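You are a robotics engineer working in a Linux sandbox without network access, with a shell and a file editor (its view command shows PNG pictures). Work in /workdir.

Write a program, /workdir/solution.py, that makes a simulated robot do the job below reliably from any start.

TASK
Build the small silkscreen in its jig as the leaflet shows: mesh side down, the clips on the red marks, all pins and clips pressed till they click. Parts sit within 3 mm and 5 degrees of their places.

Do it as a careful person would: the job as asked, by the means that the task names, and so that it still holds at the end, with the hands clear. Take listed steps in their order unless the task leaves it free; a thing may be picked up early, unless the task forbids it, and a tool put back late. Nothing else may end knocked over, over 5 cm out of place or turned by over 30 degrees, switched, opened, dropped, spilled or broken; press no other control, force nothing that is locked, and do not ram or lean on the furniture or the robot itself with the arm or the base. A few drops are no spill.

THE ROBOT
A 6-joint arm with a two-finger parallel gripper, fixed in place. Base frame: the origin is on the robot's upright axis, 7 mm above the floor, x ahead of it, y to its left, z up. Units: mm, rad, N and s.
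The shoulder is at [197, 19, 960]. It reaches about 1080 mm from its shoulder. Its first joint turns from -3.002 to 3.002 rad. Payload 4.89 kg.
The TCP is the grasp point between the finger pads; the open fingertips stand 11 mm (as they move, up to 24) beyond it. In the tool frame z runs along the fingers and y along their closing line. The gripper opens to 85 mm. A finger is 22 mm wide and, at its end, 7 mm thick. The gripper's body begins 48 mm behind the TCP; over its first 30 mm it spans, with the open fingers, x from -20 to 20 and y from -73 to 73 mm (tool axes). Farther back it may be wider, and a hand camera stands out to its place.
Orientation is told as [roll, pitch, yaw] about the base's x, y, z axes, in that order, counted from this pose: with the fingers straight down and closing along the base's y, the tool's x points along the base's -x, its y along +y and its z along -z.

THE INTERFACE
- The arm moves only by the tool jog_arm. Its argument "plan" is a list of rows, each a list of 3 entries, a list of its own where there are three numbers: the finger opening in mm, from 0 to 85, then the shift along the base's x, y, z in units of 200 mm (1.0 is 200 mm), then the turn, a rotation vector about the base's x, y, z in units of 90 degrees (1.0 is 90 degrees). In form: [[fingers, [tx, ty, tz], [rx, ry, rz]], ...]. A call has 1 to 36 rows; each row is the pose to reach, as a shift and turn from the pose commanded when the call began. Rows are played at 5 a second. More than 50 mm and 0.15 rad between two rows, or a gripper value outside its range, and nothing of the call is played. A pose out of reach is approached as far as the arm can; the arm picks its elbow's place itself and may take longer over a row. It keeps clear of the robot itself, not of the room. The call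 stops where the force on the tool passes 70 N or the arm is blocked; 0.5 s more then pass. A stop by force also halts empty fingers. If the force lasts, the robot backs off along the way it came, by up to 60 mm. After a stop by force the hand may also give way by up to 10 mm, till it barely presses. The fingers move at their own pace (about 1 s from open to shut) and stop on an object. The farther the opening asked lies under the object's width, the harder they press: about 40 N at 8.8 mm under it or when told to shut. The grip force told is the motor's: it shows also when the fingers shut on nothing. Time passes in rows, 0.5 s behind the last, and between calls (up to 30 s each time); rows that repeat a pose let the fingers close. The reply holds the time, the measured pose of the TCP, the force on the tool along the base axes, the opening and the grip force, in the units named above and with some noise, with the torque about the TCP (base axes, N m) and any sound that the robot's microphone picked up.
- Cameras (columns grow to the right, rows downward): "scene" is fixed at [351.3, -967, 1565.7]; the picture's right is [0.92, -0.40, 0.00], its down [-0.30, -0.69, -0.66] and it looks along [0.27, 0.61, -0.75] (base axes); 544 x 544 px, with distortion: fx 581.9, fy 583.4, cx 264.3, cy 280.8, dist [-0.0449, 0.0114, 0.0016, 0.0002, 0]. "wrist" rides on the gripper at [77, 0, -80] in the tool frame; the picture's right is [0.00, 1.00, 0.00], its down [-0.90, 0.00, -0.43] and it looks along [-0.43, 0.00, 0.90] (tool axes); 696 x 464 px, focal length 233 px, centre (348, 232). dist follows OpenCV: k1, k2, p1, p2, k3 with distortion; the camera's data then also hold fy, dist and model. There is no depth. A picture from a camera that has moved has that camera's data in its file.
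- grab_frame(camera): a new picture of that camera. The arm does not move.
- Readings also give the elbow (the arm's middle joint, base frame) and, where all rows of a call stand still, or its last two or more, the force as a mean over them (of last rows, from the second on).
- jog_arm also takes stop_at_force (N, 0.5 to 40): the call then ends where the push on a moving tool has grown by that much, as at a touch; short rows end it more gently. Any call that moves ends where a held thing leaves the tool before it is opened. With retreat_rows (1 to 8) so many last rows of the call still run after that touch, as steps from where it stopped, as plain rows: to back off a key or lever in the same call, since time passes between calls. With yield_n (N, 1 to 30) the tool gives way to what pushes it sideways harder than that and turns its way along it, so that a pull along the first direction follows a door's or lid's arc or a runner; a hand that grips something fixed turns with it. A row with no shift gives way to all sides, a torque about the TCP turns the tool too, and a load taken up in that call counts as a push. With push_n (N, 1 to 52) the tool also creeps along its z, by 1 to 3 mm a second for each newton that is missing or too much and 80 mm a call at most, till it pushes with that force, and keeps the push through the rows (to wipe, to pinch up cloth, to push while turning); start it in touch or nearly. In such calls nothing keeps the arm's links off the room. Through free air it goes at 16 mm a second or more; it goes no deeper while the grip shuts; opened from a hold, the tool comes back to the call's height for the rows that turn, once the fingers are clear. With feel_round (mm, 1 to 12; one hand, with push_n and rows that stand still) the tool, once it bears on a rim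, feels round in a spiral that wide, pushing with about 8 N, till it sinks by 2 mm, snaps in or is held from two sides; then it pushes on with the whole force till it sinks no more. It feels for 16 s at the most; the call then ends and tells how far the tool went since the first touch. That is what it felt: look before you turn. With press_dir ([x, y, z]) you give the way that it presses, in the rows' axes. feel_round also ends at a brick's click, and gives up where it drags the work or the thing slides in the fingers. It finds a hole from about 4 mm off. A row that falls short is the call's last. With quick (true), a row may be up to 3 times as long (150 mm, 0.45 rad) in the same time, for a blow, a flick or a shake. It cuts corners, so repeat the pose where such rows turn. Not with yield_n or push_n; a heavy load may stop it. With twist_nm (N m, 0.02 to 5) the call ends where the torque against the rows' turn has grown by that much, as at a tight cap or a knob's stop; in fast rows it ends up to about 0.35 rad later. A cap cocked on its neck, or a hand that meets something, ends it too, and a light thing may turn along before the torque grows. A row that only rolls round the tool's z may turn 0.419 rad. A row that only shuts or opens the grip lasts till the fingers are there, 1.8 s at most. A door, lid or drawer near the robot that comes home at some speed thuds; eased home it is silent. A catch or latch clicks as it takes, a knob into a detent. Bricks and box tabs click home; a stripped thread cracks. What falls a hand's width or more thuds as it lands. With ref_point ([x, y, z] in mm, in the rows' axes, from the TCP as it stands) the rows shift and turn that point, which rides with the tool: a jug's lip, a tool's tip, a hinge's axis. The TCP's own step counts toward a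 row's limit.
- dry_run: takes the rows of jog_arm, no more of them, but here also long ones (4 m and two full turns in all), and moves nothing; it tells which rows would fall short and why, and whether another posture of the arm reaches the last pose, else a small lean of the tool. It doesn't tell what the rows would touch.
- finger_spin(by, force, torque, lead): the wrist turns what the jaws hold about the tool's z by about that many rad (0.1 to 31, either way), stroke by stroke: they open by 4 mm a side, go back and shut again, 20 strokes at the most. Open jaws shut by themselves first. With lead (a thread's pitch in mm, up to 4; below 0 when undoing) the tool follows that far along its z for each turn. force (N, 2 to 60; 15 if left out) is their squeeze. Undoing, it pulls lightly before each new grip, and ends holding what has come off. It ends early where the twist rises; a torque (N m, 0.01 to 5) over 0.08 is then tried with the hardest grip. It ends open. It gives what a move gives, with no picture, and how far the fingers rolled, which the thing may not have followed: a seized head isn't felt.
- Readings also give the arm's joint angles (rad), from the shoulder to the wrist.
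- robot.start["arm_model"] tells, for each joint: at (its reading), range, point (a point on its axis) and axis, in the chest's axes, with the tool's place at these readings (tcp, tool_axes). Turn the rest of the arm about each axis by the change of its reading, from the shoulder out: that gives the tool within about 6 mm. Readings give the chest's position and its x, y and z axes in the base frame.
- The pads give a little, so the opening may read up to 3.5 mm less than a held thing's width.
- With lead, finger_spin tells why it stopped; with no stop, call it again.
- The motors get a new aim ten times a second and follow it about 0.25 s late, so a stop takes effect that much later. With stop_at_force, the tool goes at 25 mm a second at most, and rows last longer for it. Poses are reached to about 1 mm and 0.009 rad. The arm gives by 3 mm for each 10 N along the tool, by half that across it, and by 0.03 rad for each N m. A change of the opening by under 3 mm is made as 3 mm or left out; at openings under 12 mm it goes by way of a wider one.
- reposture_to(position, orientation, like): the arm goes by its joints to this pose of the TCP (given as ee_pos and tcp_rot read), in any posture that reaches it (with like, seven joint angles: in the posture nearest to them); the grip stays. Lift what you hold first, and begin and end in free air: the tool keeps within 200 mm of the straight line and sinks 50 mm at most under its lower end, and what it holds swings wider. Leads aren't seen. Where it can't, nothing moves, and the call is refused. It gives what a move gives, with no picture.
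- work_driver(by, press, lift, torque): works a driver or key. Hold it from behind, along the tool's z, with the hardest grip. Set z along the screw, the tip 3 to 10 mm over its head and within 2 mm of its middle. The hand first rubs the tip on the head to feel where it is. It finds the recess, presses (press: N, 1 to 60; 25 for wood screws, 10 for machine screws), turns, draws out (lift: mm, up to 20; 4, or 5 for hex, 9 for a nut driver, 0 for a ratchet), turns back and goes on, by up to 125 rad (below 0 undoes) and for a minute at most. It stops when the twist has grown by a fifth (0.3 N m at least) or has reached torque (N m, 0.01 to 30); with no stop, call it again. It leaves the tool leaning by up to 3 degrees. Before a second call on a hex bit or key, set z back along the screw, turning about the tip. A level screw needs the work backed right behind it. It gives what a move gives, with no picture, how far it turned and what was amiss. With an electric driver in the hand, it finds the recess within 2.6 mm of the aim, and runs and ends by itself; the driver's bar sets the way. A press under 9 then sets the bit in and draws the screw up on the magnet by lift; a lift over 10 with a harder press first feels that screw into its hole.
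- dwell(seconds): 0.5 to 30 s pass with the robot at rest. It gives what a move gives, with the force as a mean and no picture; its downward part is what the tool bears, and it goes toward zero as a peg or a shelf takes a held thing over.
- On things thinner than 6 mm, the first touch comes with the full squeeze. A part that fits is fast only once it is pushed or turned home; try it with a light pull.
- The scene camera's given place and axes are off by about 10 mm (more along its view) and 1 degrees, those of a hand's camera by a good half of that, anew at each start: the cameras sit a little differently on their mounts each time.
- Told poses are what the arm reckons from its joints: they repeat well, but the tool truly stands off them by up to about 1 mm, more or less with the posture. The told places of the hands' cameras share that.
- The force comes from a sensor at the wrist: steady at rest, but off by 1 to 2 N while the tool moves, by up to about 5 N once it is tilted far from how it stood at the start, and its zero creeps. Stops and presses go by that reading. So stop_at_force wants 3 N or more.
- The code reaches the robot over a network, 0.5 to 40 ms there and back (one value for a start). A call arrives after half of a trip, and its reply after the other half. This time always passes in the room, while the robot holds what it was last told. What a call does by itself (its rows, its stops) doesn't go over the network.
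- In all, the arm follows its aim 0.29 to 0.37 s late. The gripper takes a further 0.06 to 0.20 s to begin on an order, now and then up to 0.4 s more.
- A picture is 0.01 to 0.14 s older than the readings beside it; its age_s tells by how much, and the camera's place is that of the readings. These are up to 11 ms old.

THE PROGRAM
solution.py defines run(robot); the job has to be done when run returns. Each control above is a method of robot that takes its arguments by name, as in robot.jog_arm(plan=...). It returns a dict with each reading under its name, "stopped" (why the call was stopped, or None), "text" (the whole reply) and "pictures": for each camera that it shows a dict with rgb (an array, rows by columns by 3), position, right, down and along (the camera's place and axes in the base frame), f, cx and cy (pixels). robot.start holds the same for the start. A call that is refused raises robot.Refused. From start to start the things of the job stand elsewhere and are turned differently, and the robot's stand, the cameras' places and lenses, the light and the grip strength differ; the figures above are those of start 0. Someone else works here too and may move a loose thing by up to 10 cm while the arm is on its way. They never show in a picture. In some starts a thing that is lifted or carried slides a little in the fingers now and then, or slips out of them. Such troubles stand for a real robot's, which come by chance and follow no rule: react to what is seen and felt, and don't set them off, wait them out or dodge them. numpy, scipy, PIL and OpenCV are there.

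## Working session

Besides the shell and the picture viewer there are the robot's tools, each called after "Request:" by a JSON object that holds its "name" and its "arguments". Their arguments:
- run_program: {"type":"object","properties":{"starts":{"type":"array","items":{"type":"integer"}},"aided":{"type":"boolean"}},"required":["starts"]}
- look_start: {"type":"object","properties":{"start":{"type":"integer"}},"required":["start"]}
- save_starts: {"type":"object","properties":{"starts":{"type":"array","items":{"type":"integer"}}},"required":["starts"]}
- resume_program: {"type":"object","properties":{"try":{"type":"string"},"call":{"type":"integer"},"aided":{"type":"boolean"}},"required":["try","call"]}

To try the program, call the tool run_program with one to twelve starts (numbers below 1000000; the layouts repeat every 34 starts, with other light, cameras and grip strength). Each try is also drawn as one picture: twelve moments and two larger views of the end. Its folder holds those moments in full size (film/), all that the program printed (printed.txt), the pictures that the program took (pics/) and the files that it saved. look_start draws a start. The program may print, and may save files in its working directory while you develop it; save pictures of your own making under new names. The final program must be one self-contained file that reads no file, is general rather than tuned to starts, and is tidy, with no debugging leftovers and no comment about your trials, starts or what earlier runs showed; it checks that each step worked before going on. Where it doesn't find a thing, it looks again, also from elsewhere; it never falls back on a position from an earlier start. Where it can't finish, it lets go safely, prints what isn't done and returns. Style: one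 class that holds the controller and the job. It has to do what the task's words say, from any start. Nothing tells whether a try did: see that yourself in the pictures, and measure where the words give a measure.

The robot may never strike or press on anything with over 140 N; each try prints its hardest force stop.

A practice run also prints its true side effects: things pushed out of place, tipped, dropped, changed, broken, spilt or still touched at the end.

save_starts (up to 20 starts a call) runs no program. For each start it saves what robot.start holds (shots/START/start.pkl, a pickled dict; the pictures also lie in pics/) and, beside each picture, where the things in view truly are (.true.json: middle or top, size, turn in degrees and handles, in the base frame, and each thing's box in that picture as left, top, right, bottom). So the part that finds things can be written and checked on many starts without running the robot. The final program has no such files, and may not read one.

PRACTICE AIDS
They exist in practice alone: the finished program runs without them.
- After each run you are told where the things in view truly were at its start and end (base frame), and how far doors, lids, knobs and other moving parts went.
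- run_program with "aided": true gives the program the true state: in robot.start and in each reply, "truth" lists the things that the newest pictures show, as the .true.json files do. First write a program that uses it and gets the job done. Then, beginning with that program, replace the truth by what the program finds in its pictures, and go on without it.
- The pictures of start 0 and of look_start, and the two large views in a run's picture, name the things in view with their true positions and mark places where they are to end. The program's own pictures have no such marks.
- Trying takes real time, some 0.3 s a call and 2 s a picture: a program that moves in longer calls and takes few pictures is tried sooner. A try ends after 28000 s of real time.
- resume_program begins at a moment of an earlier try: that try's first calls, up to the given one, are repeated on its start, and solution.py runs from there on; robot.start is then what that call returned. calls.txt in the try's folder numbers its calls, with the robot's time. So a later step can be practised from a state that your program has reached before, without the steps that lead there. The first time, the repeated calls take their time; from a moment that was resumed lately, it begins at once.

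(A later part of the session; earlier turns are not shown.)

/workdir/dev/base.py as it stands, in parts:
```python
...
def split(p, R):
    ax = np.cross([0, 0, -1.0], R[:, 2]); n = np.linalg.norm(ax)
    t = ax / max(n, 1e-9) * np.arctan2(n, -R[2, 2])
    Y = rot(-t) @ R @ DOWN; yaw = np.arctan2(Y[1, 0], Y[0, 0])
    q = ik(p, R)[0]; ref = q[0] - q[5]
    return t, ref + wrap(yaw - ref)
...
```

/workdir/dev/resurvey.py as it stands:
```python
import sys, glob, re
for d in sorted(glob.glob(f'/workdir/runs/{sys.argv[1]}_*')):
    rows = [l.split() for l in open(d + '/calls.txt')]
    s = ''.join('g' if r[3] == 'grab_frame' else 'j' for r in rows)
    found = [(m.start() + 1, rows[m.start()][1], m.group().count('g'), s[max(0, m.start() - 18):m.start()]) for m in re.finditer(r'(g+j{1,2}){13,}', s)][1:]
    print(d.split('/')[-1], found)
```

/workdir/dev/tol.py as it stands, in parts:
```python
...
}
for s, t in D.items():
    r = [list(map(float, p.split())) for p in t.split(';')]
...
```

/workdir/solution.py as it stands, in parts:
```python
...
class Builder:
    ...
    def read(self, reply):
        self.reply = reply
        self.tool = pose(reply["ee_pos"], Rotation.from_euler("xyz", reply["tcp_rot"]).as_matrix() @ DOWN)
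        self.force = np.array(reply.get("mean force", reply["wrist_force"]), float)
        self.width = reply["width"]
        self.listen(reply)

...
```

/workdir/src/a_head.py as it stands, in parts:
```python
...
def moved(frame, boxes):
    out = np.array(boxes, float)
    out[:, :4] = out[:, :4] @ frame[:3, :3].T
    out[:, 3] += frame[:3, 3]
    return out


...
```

```bash
cd /workdir && python - <<'EOF'
import glob, cv2, numpy as np
tiles=[]
for d in sorted(glob.glob('runs/052_*')):
    im=cv2.imread(d+'/film.png')[600:1000,660:1260].copy()
    cv2.putText(im,d[-3:],(10,30),0,1,(0,255,0),2); tiles.append(im)
tiles.append(tiles[0]*0)
cv2.imwrite('view/ends052.png',np.vstack([np.hstack(tiles[i:i+3]) for i in range(0,12,3)]))
p=sorted(glob.glob('runs/052_start199/pics/*wrist.png'))
sel=[p[i] for i in (-18,-17,-5,-1)]
print(sel)
t=[cv2.imread(f) for f in sel]
cv2.imwrite('view/p199.png',np.vstack([np.hstack(t[:2]),np.hstack(t[2:])]))
s=open('dev/tol.py').read()
a,b=s.index('D = {'),s.index('for s, t in D')
new='''D = {
199:"667 -496 760 -89;738 -589 760 1;805 -494 760 91;734 -401 760 -179;736 -496 760 -89;803 -400 766;669 -590 766;807 -588 766;802 -535 765 91;670 -457 765 -89;801 -455 765 -89;671 -537 765 91",
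352:"598 618 751 0;504 550 751 90;598 480 751 180;692 549 751 90;599 550 751 0;504 481 758;692 618 758;692 480 758;504 619 758;558 484 757 0;559 615 757 0;639 615 757 180;638 484 757 0",
353:"449 610 765 -1;353 543 764 89;446 472 765 -1;541 539 764 -91;447 541 765 178;540 470 771;543 608 771;355 613 771;352 475 771;489 605 770 -2;409 607 770 179;485 474 770 179;406 476 770 179",
354:"634 -648 764 -94;571 -550 764 176;496 -639 764 -94;559 -737 764 176;564 -643 764 -94;640 -554 771;490 -733 771;627 -741 771;502 -545 771;632 -607 770 86;627 -687 770 -93;501 -598 770 87;496 -678 770 86",
355:"693 -486 765 -88;621 -394 765 -178;555 -491 765 -88;626 -582 765 -178;623 -488 765 92;558 -584 771;690 -392 771;552 -397 771;696 -580 771;556 -450 770 -87;690 -526 770 -89;559 -530 770 92;687 -446 770 -88",
356:"662 -512 763 -90;593 -418 762 180;524 -512 763 -90;593 -607 762 180;592 -512 763 -90;524 -418 769;662 -418 769;524 -606 769;662 -606 769;658 -472 768 90;527 -552 768 -90;527 -472 768 -90;658 -552 768 -90",
357:"601 -537 751 -92;673 -446 751 -2;738 -542 751 88;666 -634 751 -2;669 -540 751 -92;735 -636 758;742 -448 758;597 -631 758;604 -443 758;605 -497 757 -93;602 -577 757 -92;736 -502 757 -92;733 -582 757 -92",
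370:"639 -493 759 -93;574 -395 759 177;501 -486 759 -93;565 -583 759 -3;569 -488 759 -93;505 -392 765;634 -587 765;496 -580 765;643 -399 765;637 -452 765 -93;506 -445 765 87;501 -525 765 87;632 -531 765 -93",
371:"362 686 764 6;275 609 764 -84;376 549 764 6;463 627 764 95;368 618 764 -175;282 540 771;469 558 771;268 677 771;455 696 771;335 549 770 6;402 687 770 5;322 679 770 6;414 557 770 -175",
372:"679 -611 766 -96;601 -697 766 174;543 -596 766 84;621 -510 766 -6;610 -604 766 84;669 -705 772;690 -518 772;532 -689 772;553 -502 772;541 -637 771 -96;671 -651 771 -96;549 -557 771 83;680 -572 771 84",
373:"621 -601 752 -96;561 -500 751 174;483 -587 752 -96;543 -687 751 174;552 -593 752 84;493 -493 758;611 -694 758;474 -680 758;630 -507 758;614 -640 757 -96;622 -560 757 -95;483 -627 757 -96;491 -547 757 -96",
}
'''
exec(s[:a]+new+s[b:])
EOF
python dev/resurvey.py 052; md5sum solution.py runs/052_start373/solution.py
```

```text
['runs/052_start199/pics/397_wrist.png', 'runs/052_start199/pics/404_wrist.png', 'runs/052_start199/pics/474_wrist.png', 'runs/052_start199/pics/502_wrist.png']
199 12 parts, worst 1.5 mm 0.2 deg pins + {np.float64(6.0)} clips + {np.float64(5.0)}
352 13 parts, worst 1.2 mm 0.3 deg pins + {np.float64(7.0)} clips + {np.float64(6.0)}
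353 13 parts, worst 1.0 mm 0.8 deg pins + {np.float64(6.5)} clips + {np.float64(5.5)}
354 13 parts, worst 1.8 mm 0.7 deg pins + {np.float64(7.0)} clips + {np.float64(6.0)}
355 13 parts, worst 1.4 mm 1.5 deg pins + {np.float64(6.0)} clips + {np.float64(5.0)}
356 13 parts, worst 1.0 mm 0.0 deg pins + {np.float64(6.5)} clips + {np.float64(5.5)}
357 13 parts, worst 0.6 mm 0.9 deg pins + {np.float64(7.0)} clips + {np.float64(6.0)}
370 13 parts, worst 1.9 mm 0.3 deg pins + {np.float64(6.0)} clips + {np.float64(6.0)}
371 13 parts, worst 1.3 mm 0.5 deg pins + {np.float64(7.0)} clips + {np.float64(6.0)}
372 13 parts, worst 1.4 mm 0.9 deg pins + {np.float64(6.0)} clips + {np.float64(5.0)}
373 13 parts, worst 0.9 mm 0.5 deg pins + {np.float64(6.5)} clips + {np.float64(5.5)}
052_start199 [(79, '141.2', 27, 'jgjjgjgjjjjjgjjjjj')]
052_start352 []
052_start353 []
052_start354 [(57, '103.0', 25, 'jgjjgjgjjjjjgjjjjj'), (390, '687.2', 20, 'gjjgjgjjgjgjjjjjjj')]
052_start355 [(211, '379.1', 22, 'jjjjjjgjgjjgjjjjjj')]
052_start356 [(101, '178.9', 29, 'jgjjgjgjjjjjgjjjjj')]
052_start357 []
052_start370 []
052_start371 []
052_start372 []
052_start373 [(159, '286.5', 34, 'jjjjjgjjgjgjjjjjjj')]
4723cab19e9ee20a8a0294a2a46f6f02  solution.py
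4723cab19e9ee20a8a0294a2a46f6f02  runs/052_start373/solution.py
```

View /workdir/view/ends052.png

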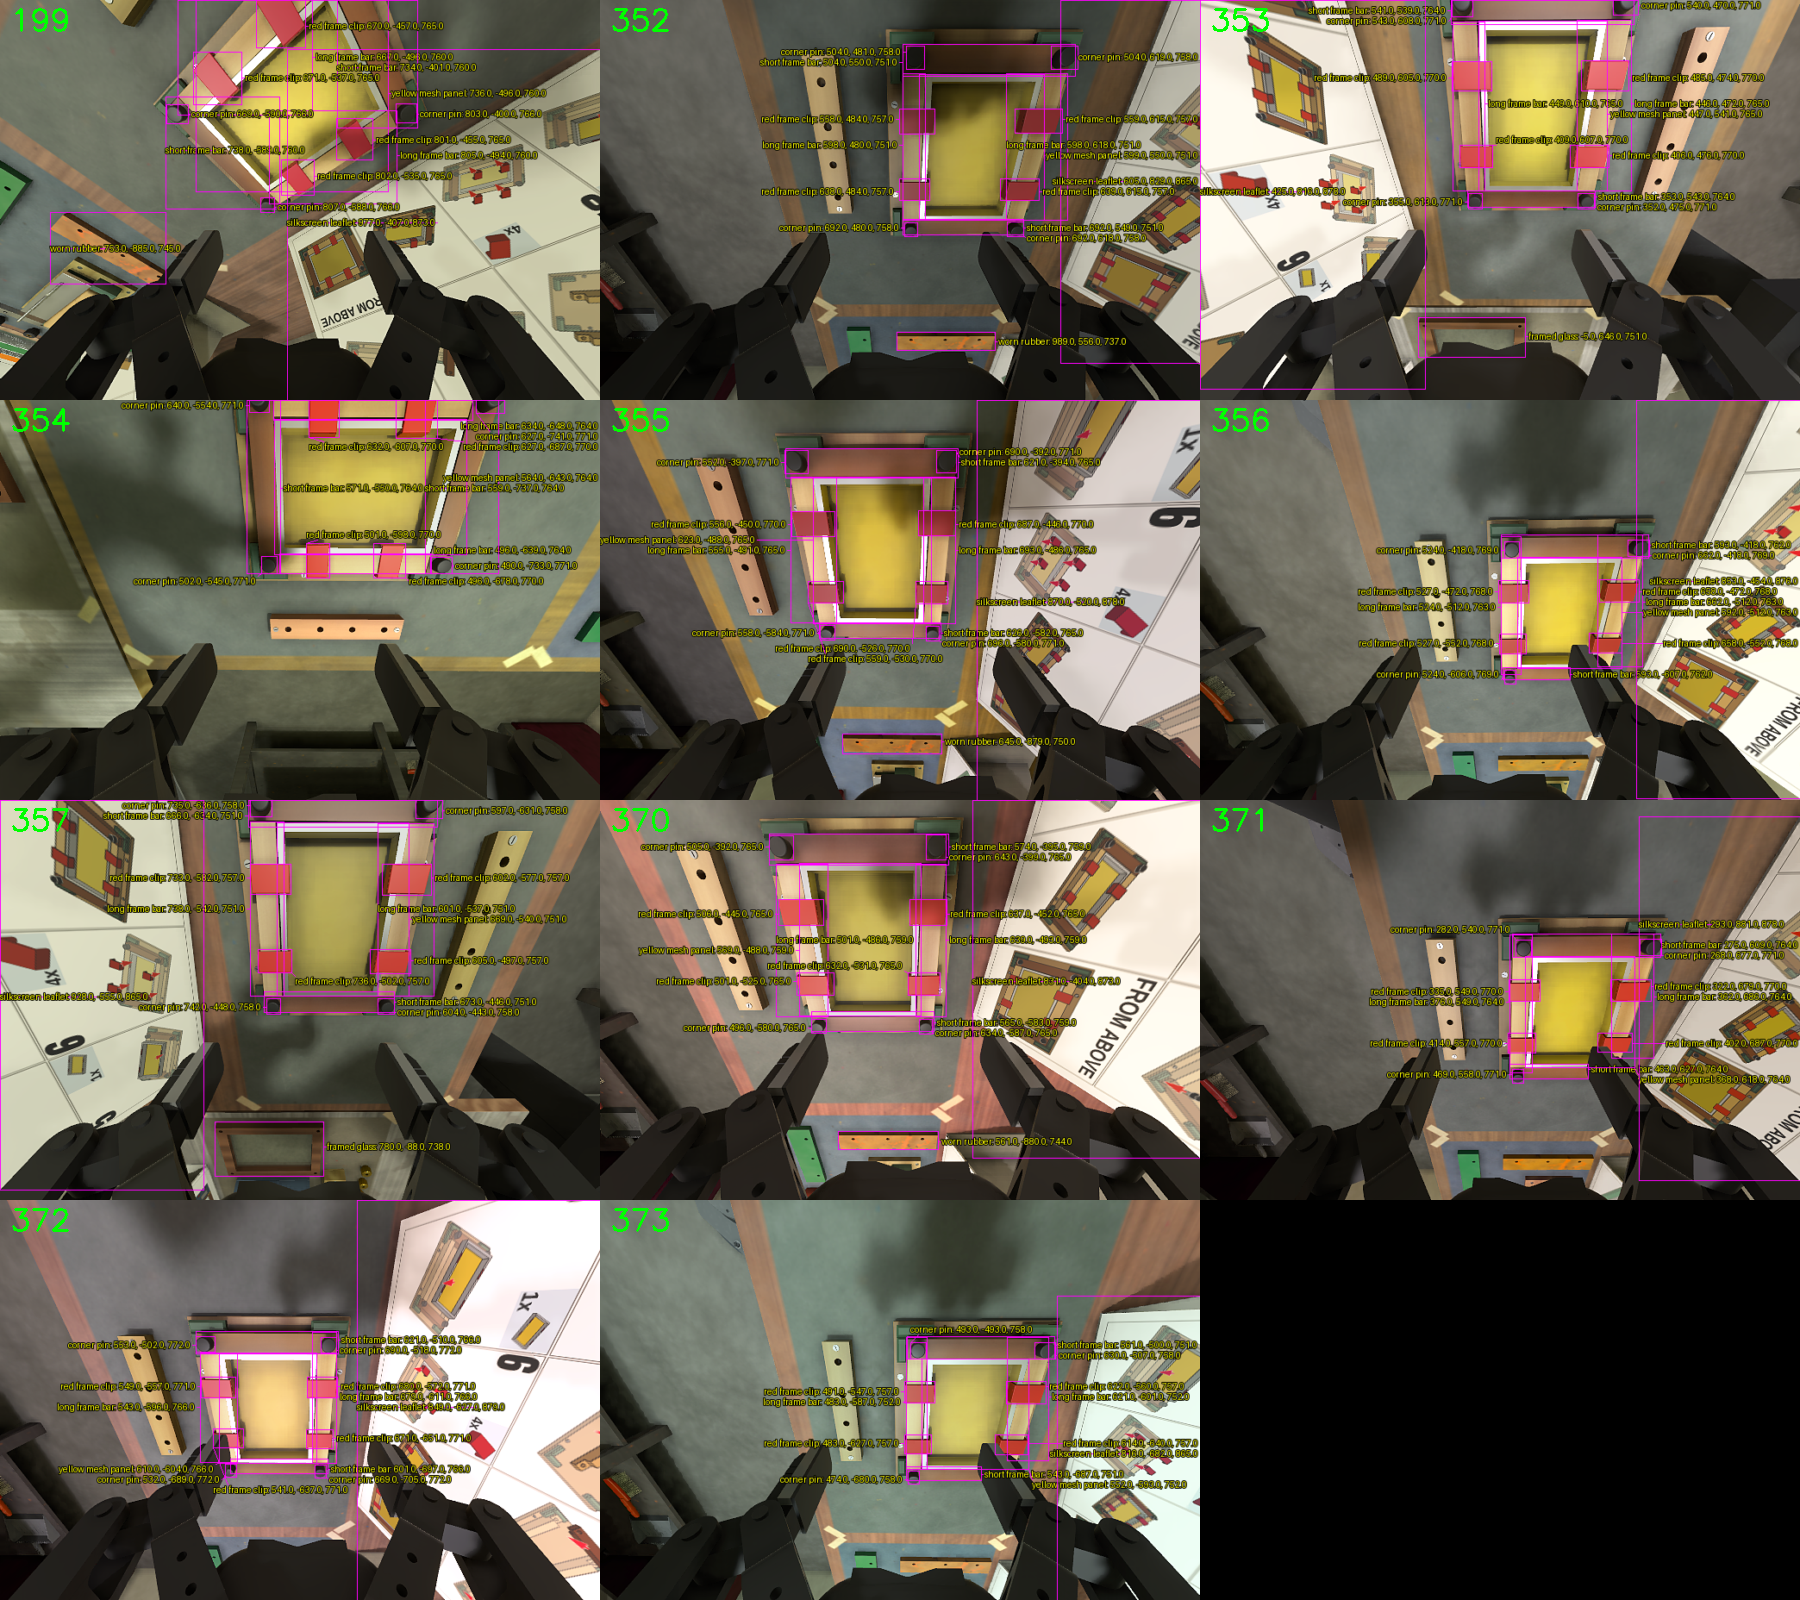

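View /workdir/view/p199.png

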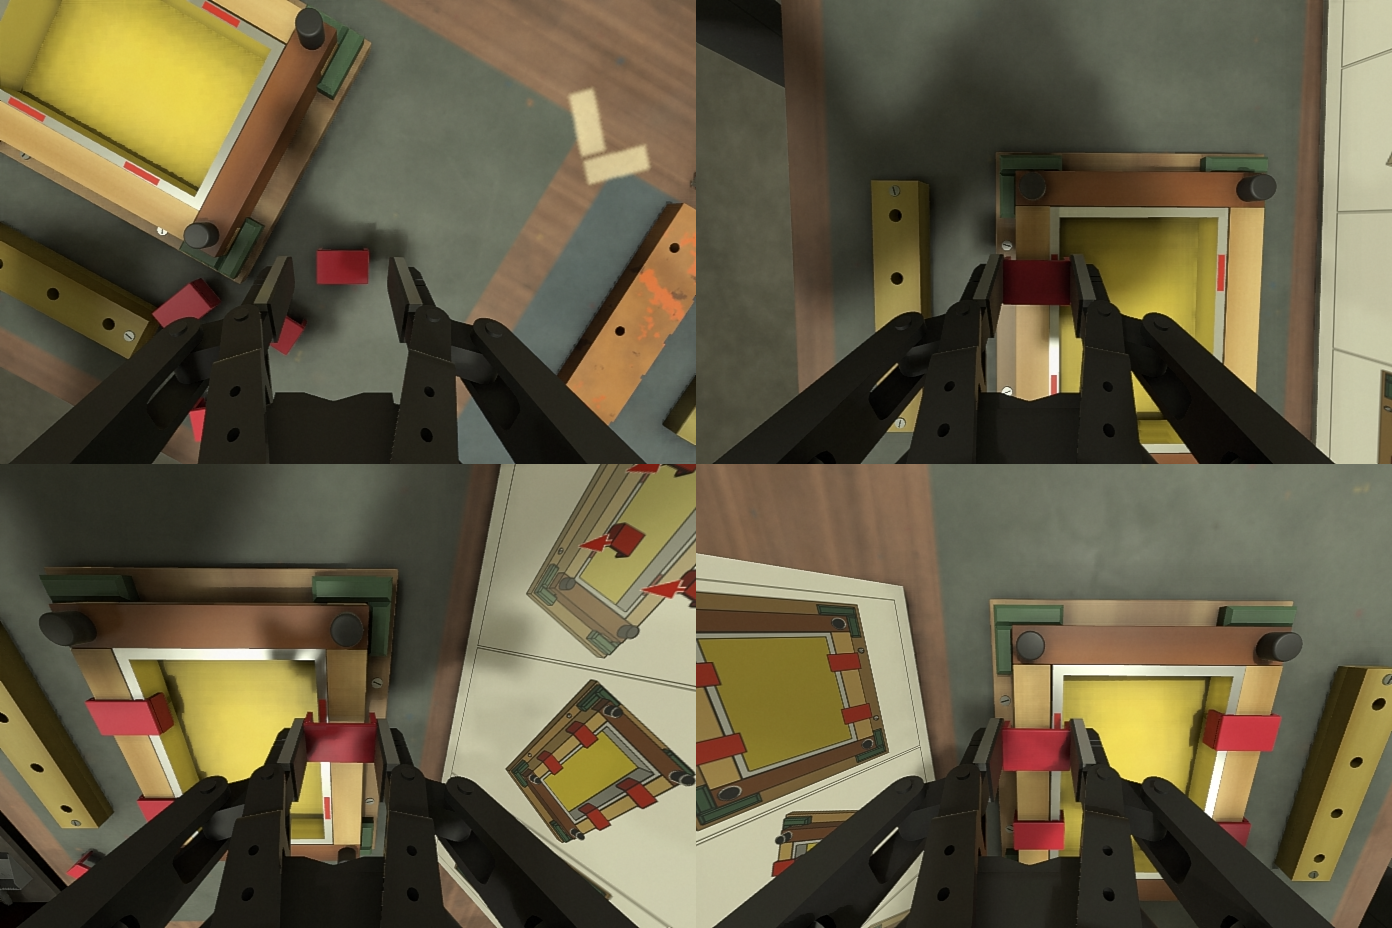

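```bash
cd /workdir && python - <<'EOF'
import glob, cv2, numpy as np
def pics(d):
    rows=[l.split() for l in open(f'runs/{d}/calls.txt')]
    g=[int(r[0]) for r in rows if r[3]=='grab_frame']
    p=sorted(glob.glob(f'runs/{d}/pics/*wrist.png'))[1:]
    assert len(g)==len(p),(len(g),len(p))
    return g,p
def tile(f,label):
    im=cv2.resize(cv2.imread(f),(464,309),interpolation=cv2.INTER_AREA); cv2.putText(im,label,(5,22),0,0.7,(0,255,0),2); return im
T=[]
for d,c in [('051_start340',306),('051_start341',75),('051_start342',417),('051_start344',216),('051_start344',270),('051_start347',332),('051_start349',97),('052_start354',390),('052_start355',211),('052_start373',159)]:
    g,p=pics(d); i=g.index(c)
    T+=[tile(p[i-1],d[-3:]+' before grasp'),tile(p[i+1],'after')]
cv2.imwrite('view/slips.png',np.vstack([np.hstack(T[i:i+4]) for i in range(0,20,4)]))
T=[]
for d,c in [('051_start347',77),('052_start199',79),('052_start354',57),('052_start356',101)]:
    g,p=pics(d); i=g.index(c)
    T+=[tile(p[i+3],d[-3:]+' close-up'),tile(p[i+4],'last look')]
cv2.imwrite('view/moved.png',np.vstack([np.hstack(T[i:i+4]) for i in range(0,8,4)]))
EOF
```

```text
(no output)
```

View /workdir/view/slips.png

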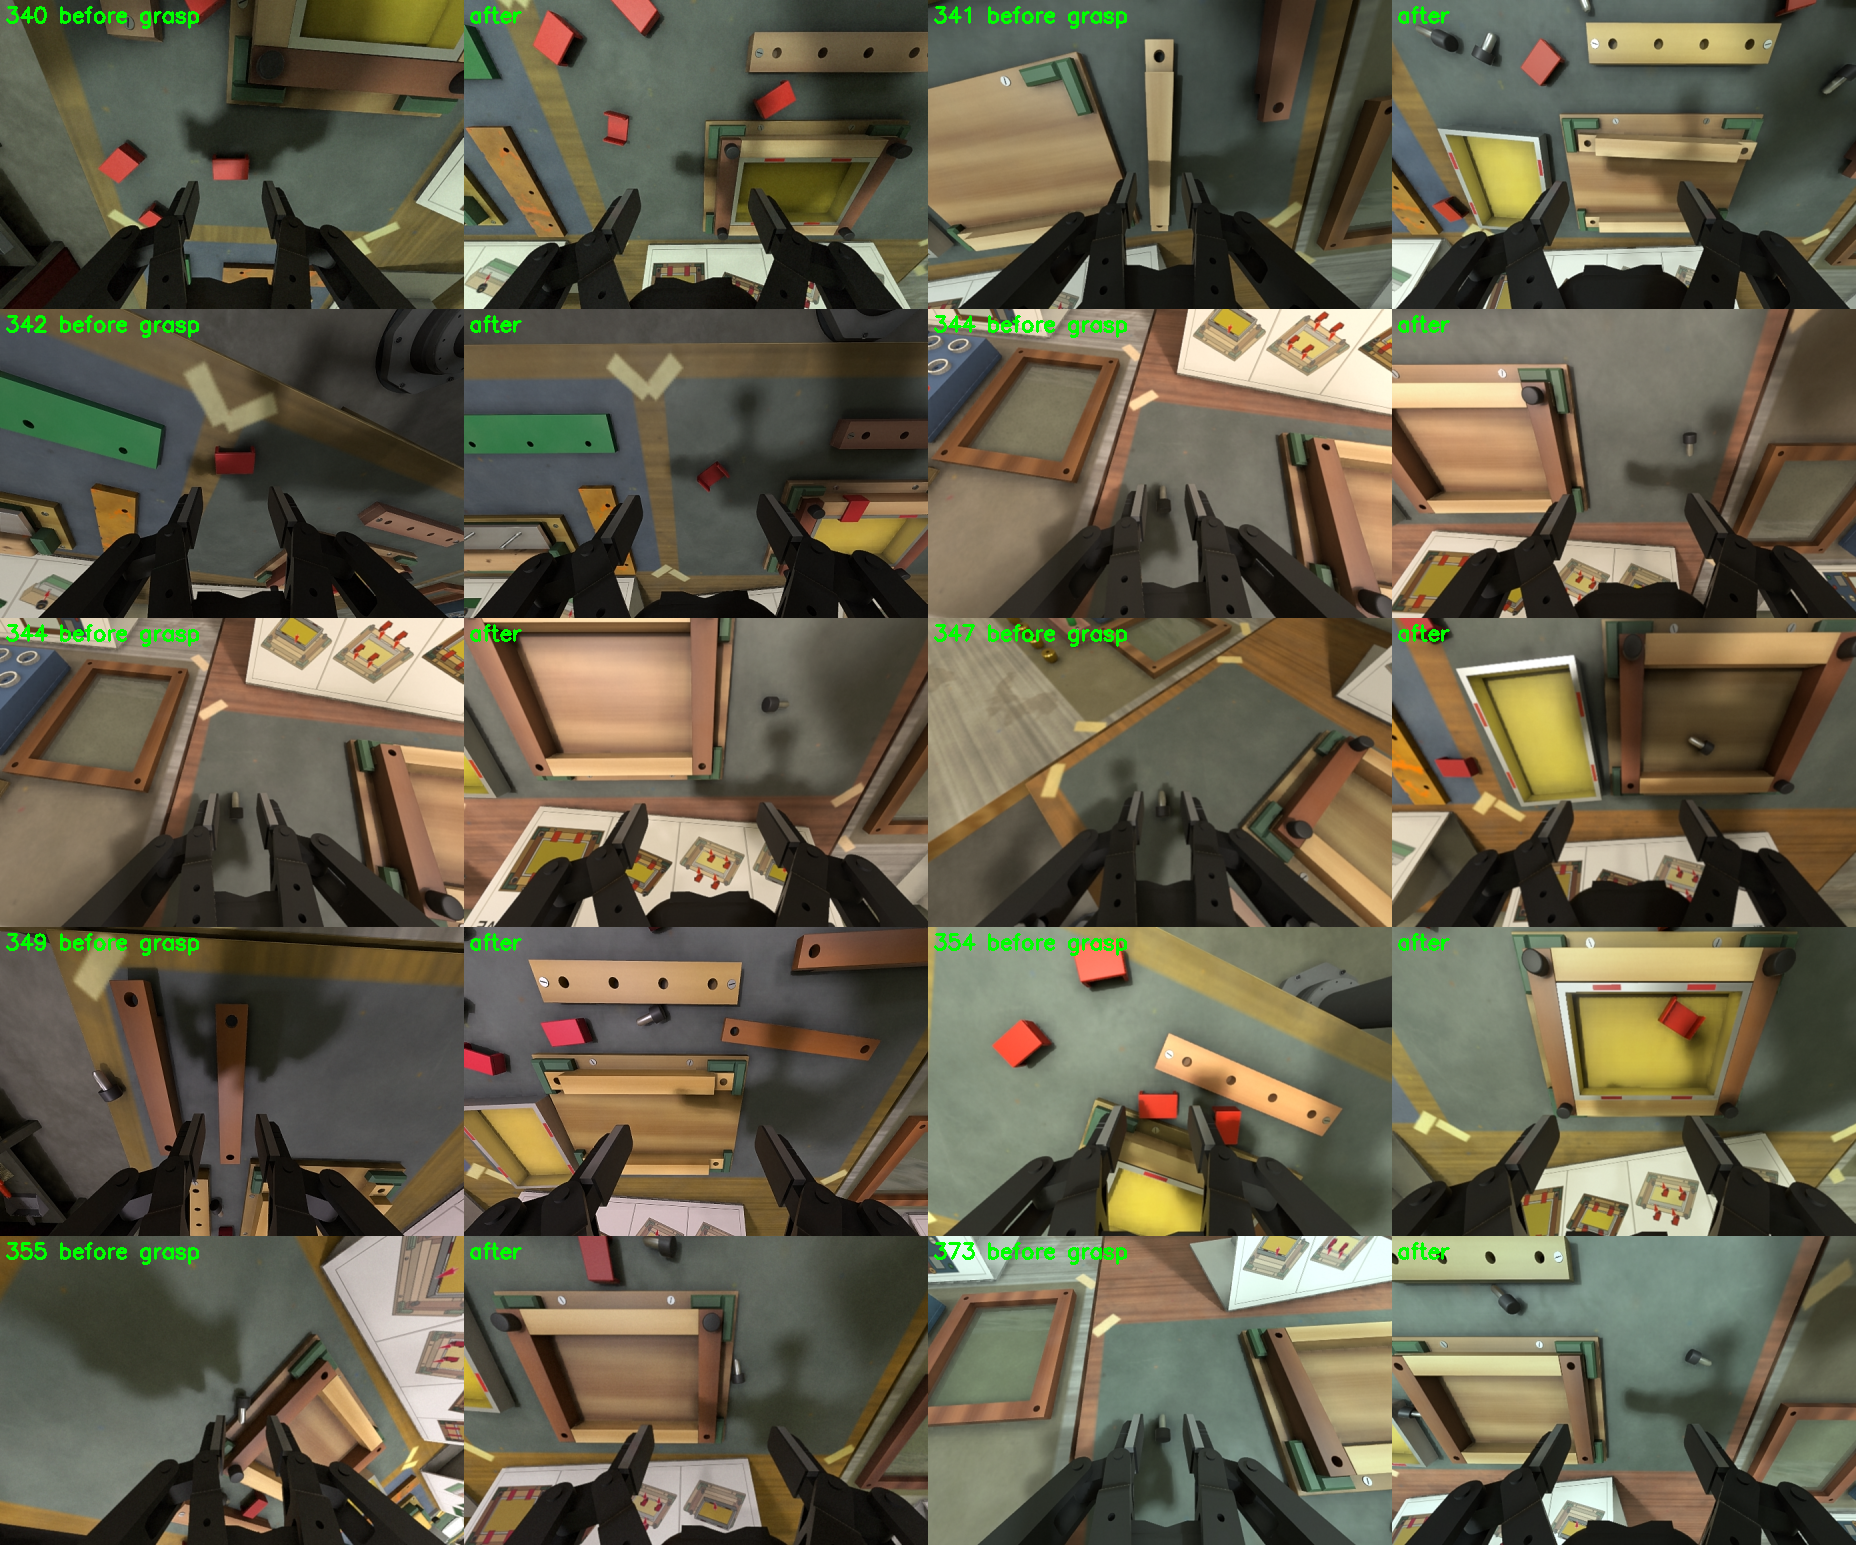

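View /workdir/view/moved.png

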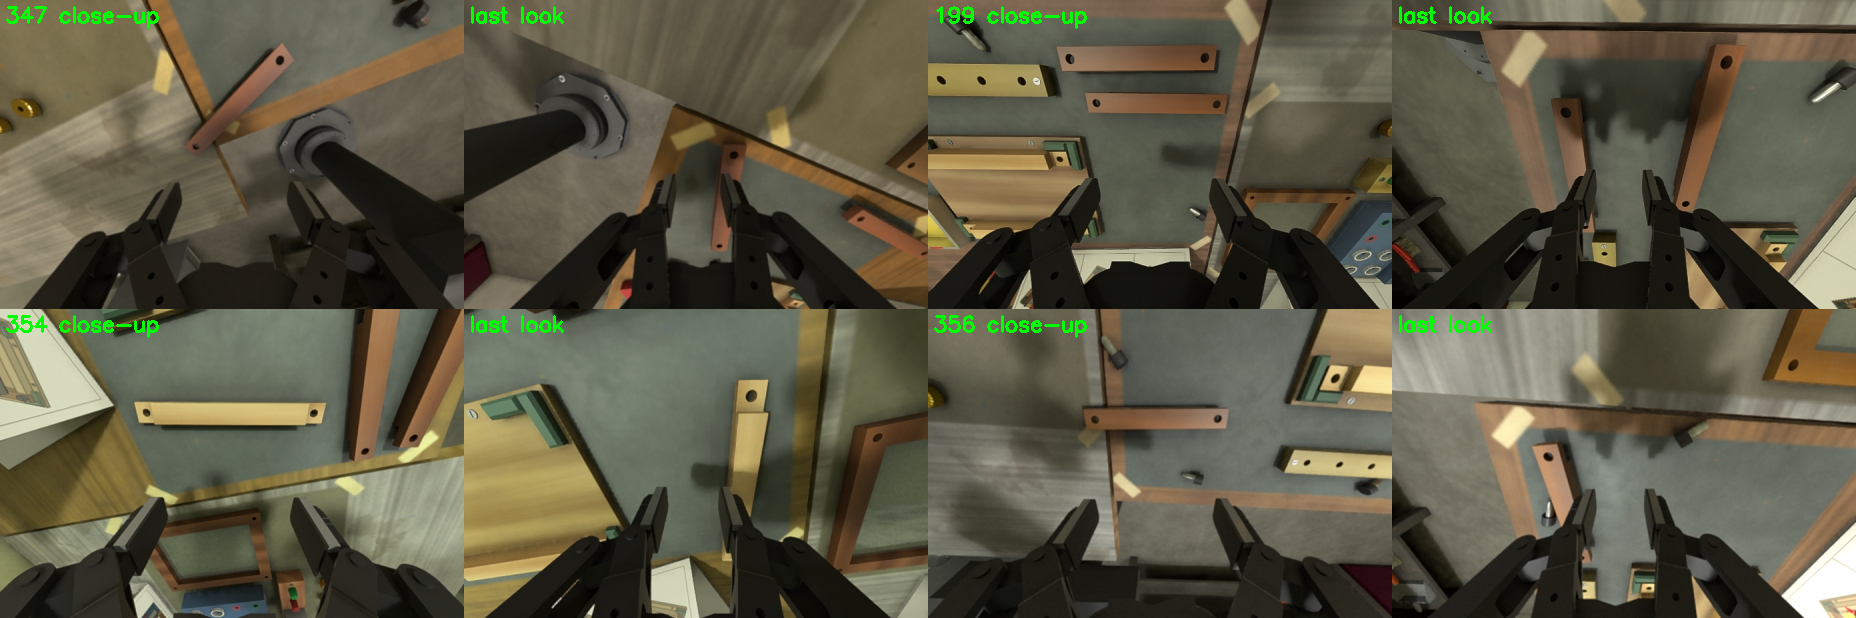

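```bash
cd /workdir && md5sum solution.py final_050.py runs/052_start373/solution.py && python -c "import solution; print(callable(solution.run))"; rm -rf __pycache__
```

```text
4723cab19e9ee20a8a0294a2a46f6f02  solution.py
4723cab19e9ee20a8a0294a2a46f6f02  final_050.py
4723cab19e9ee20a8a0294a2a46f6f02  runs/052_start373/solution.py
True
```

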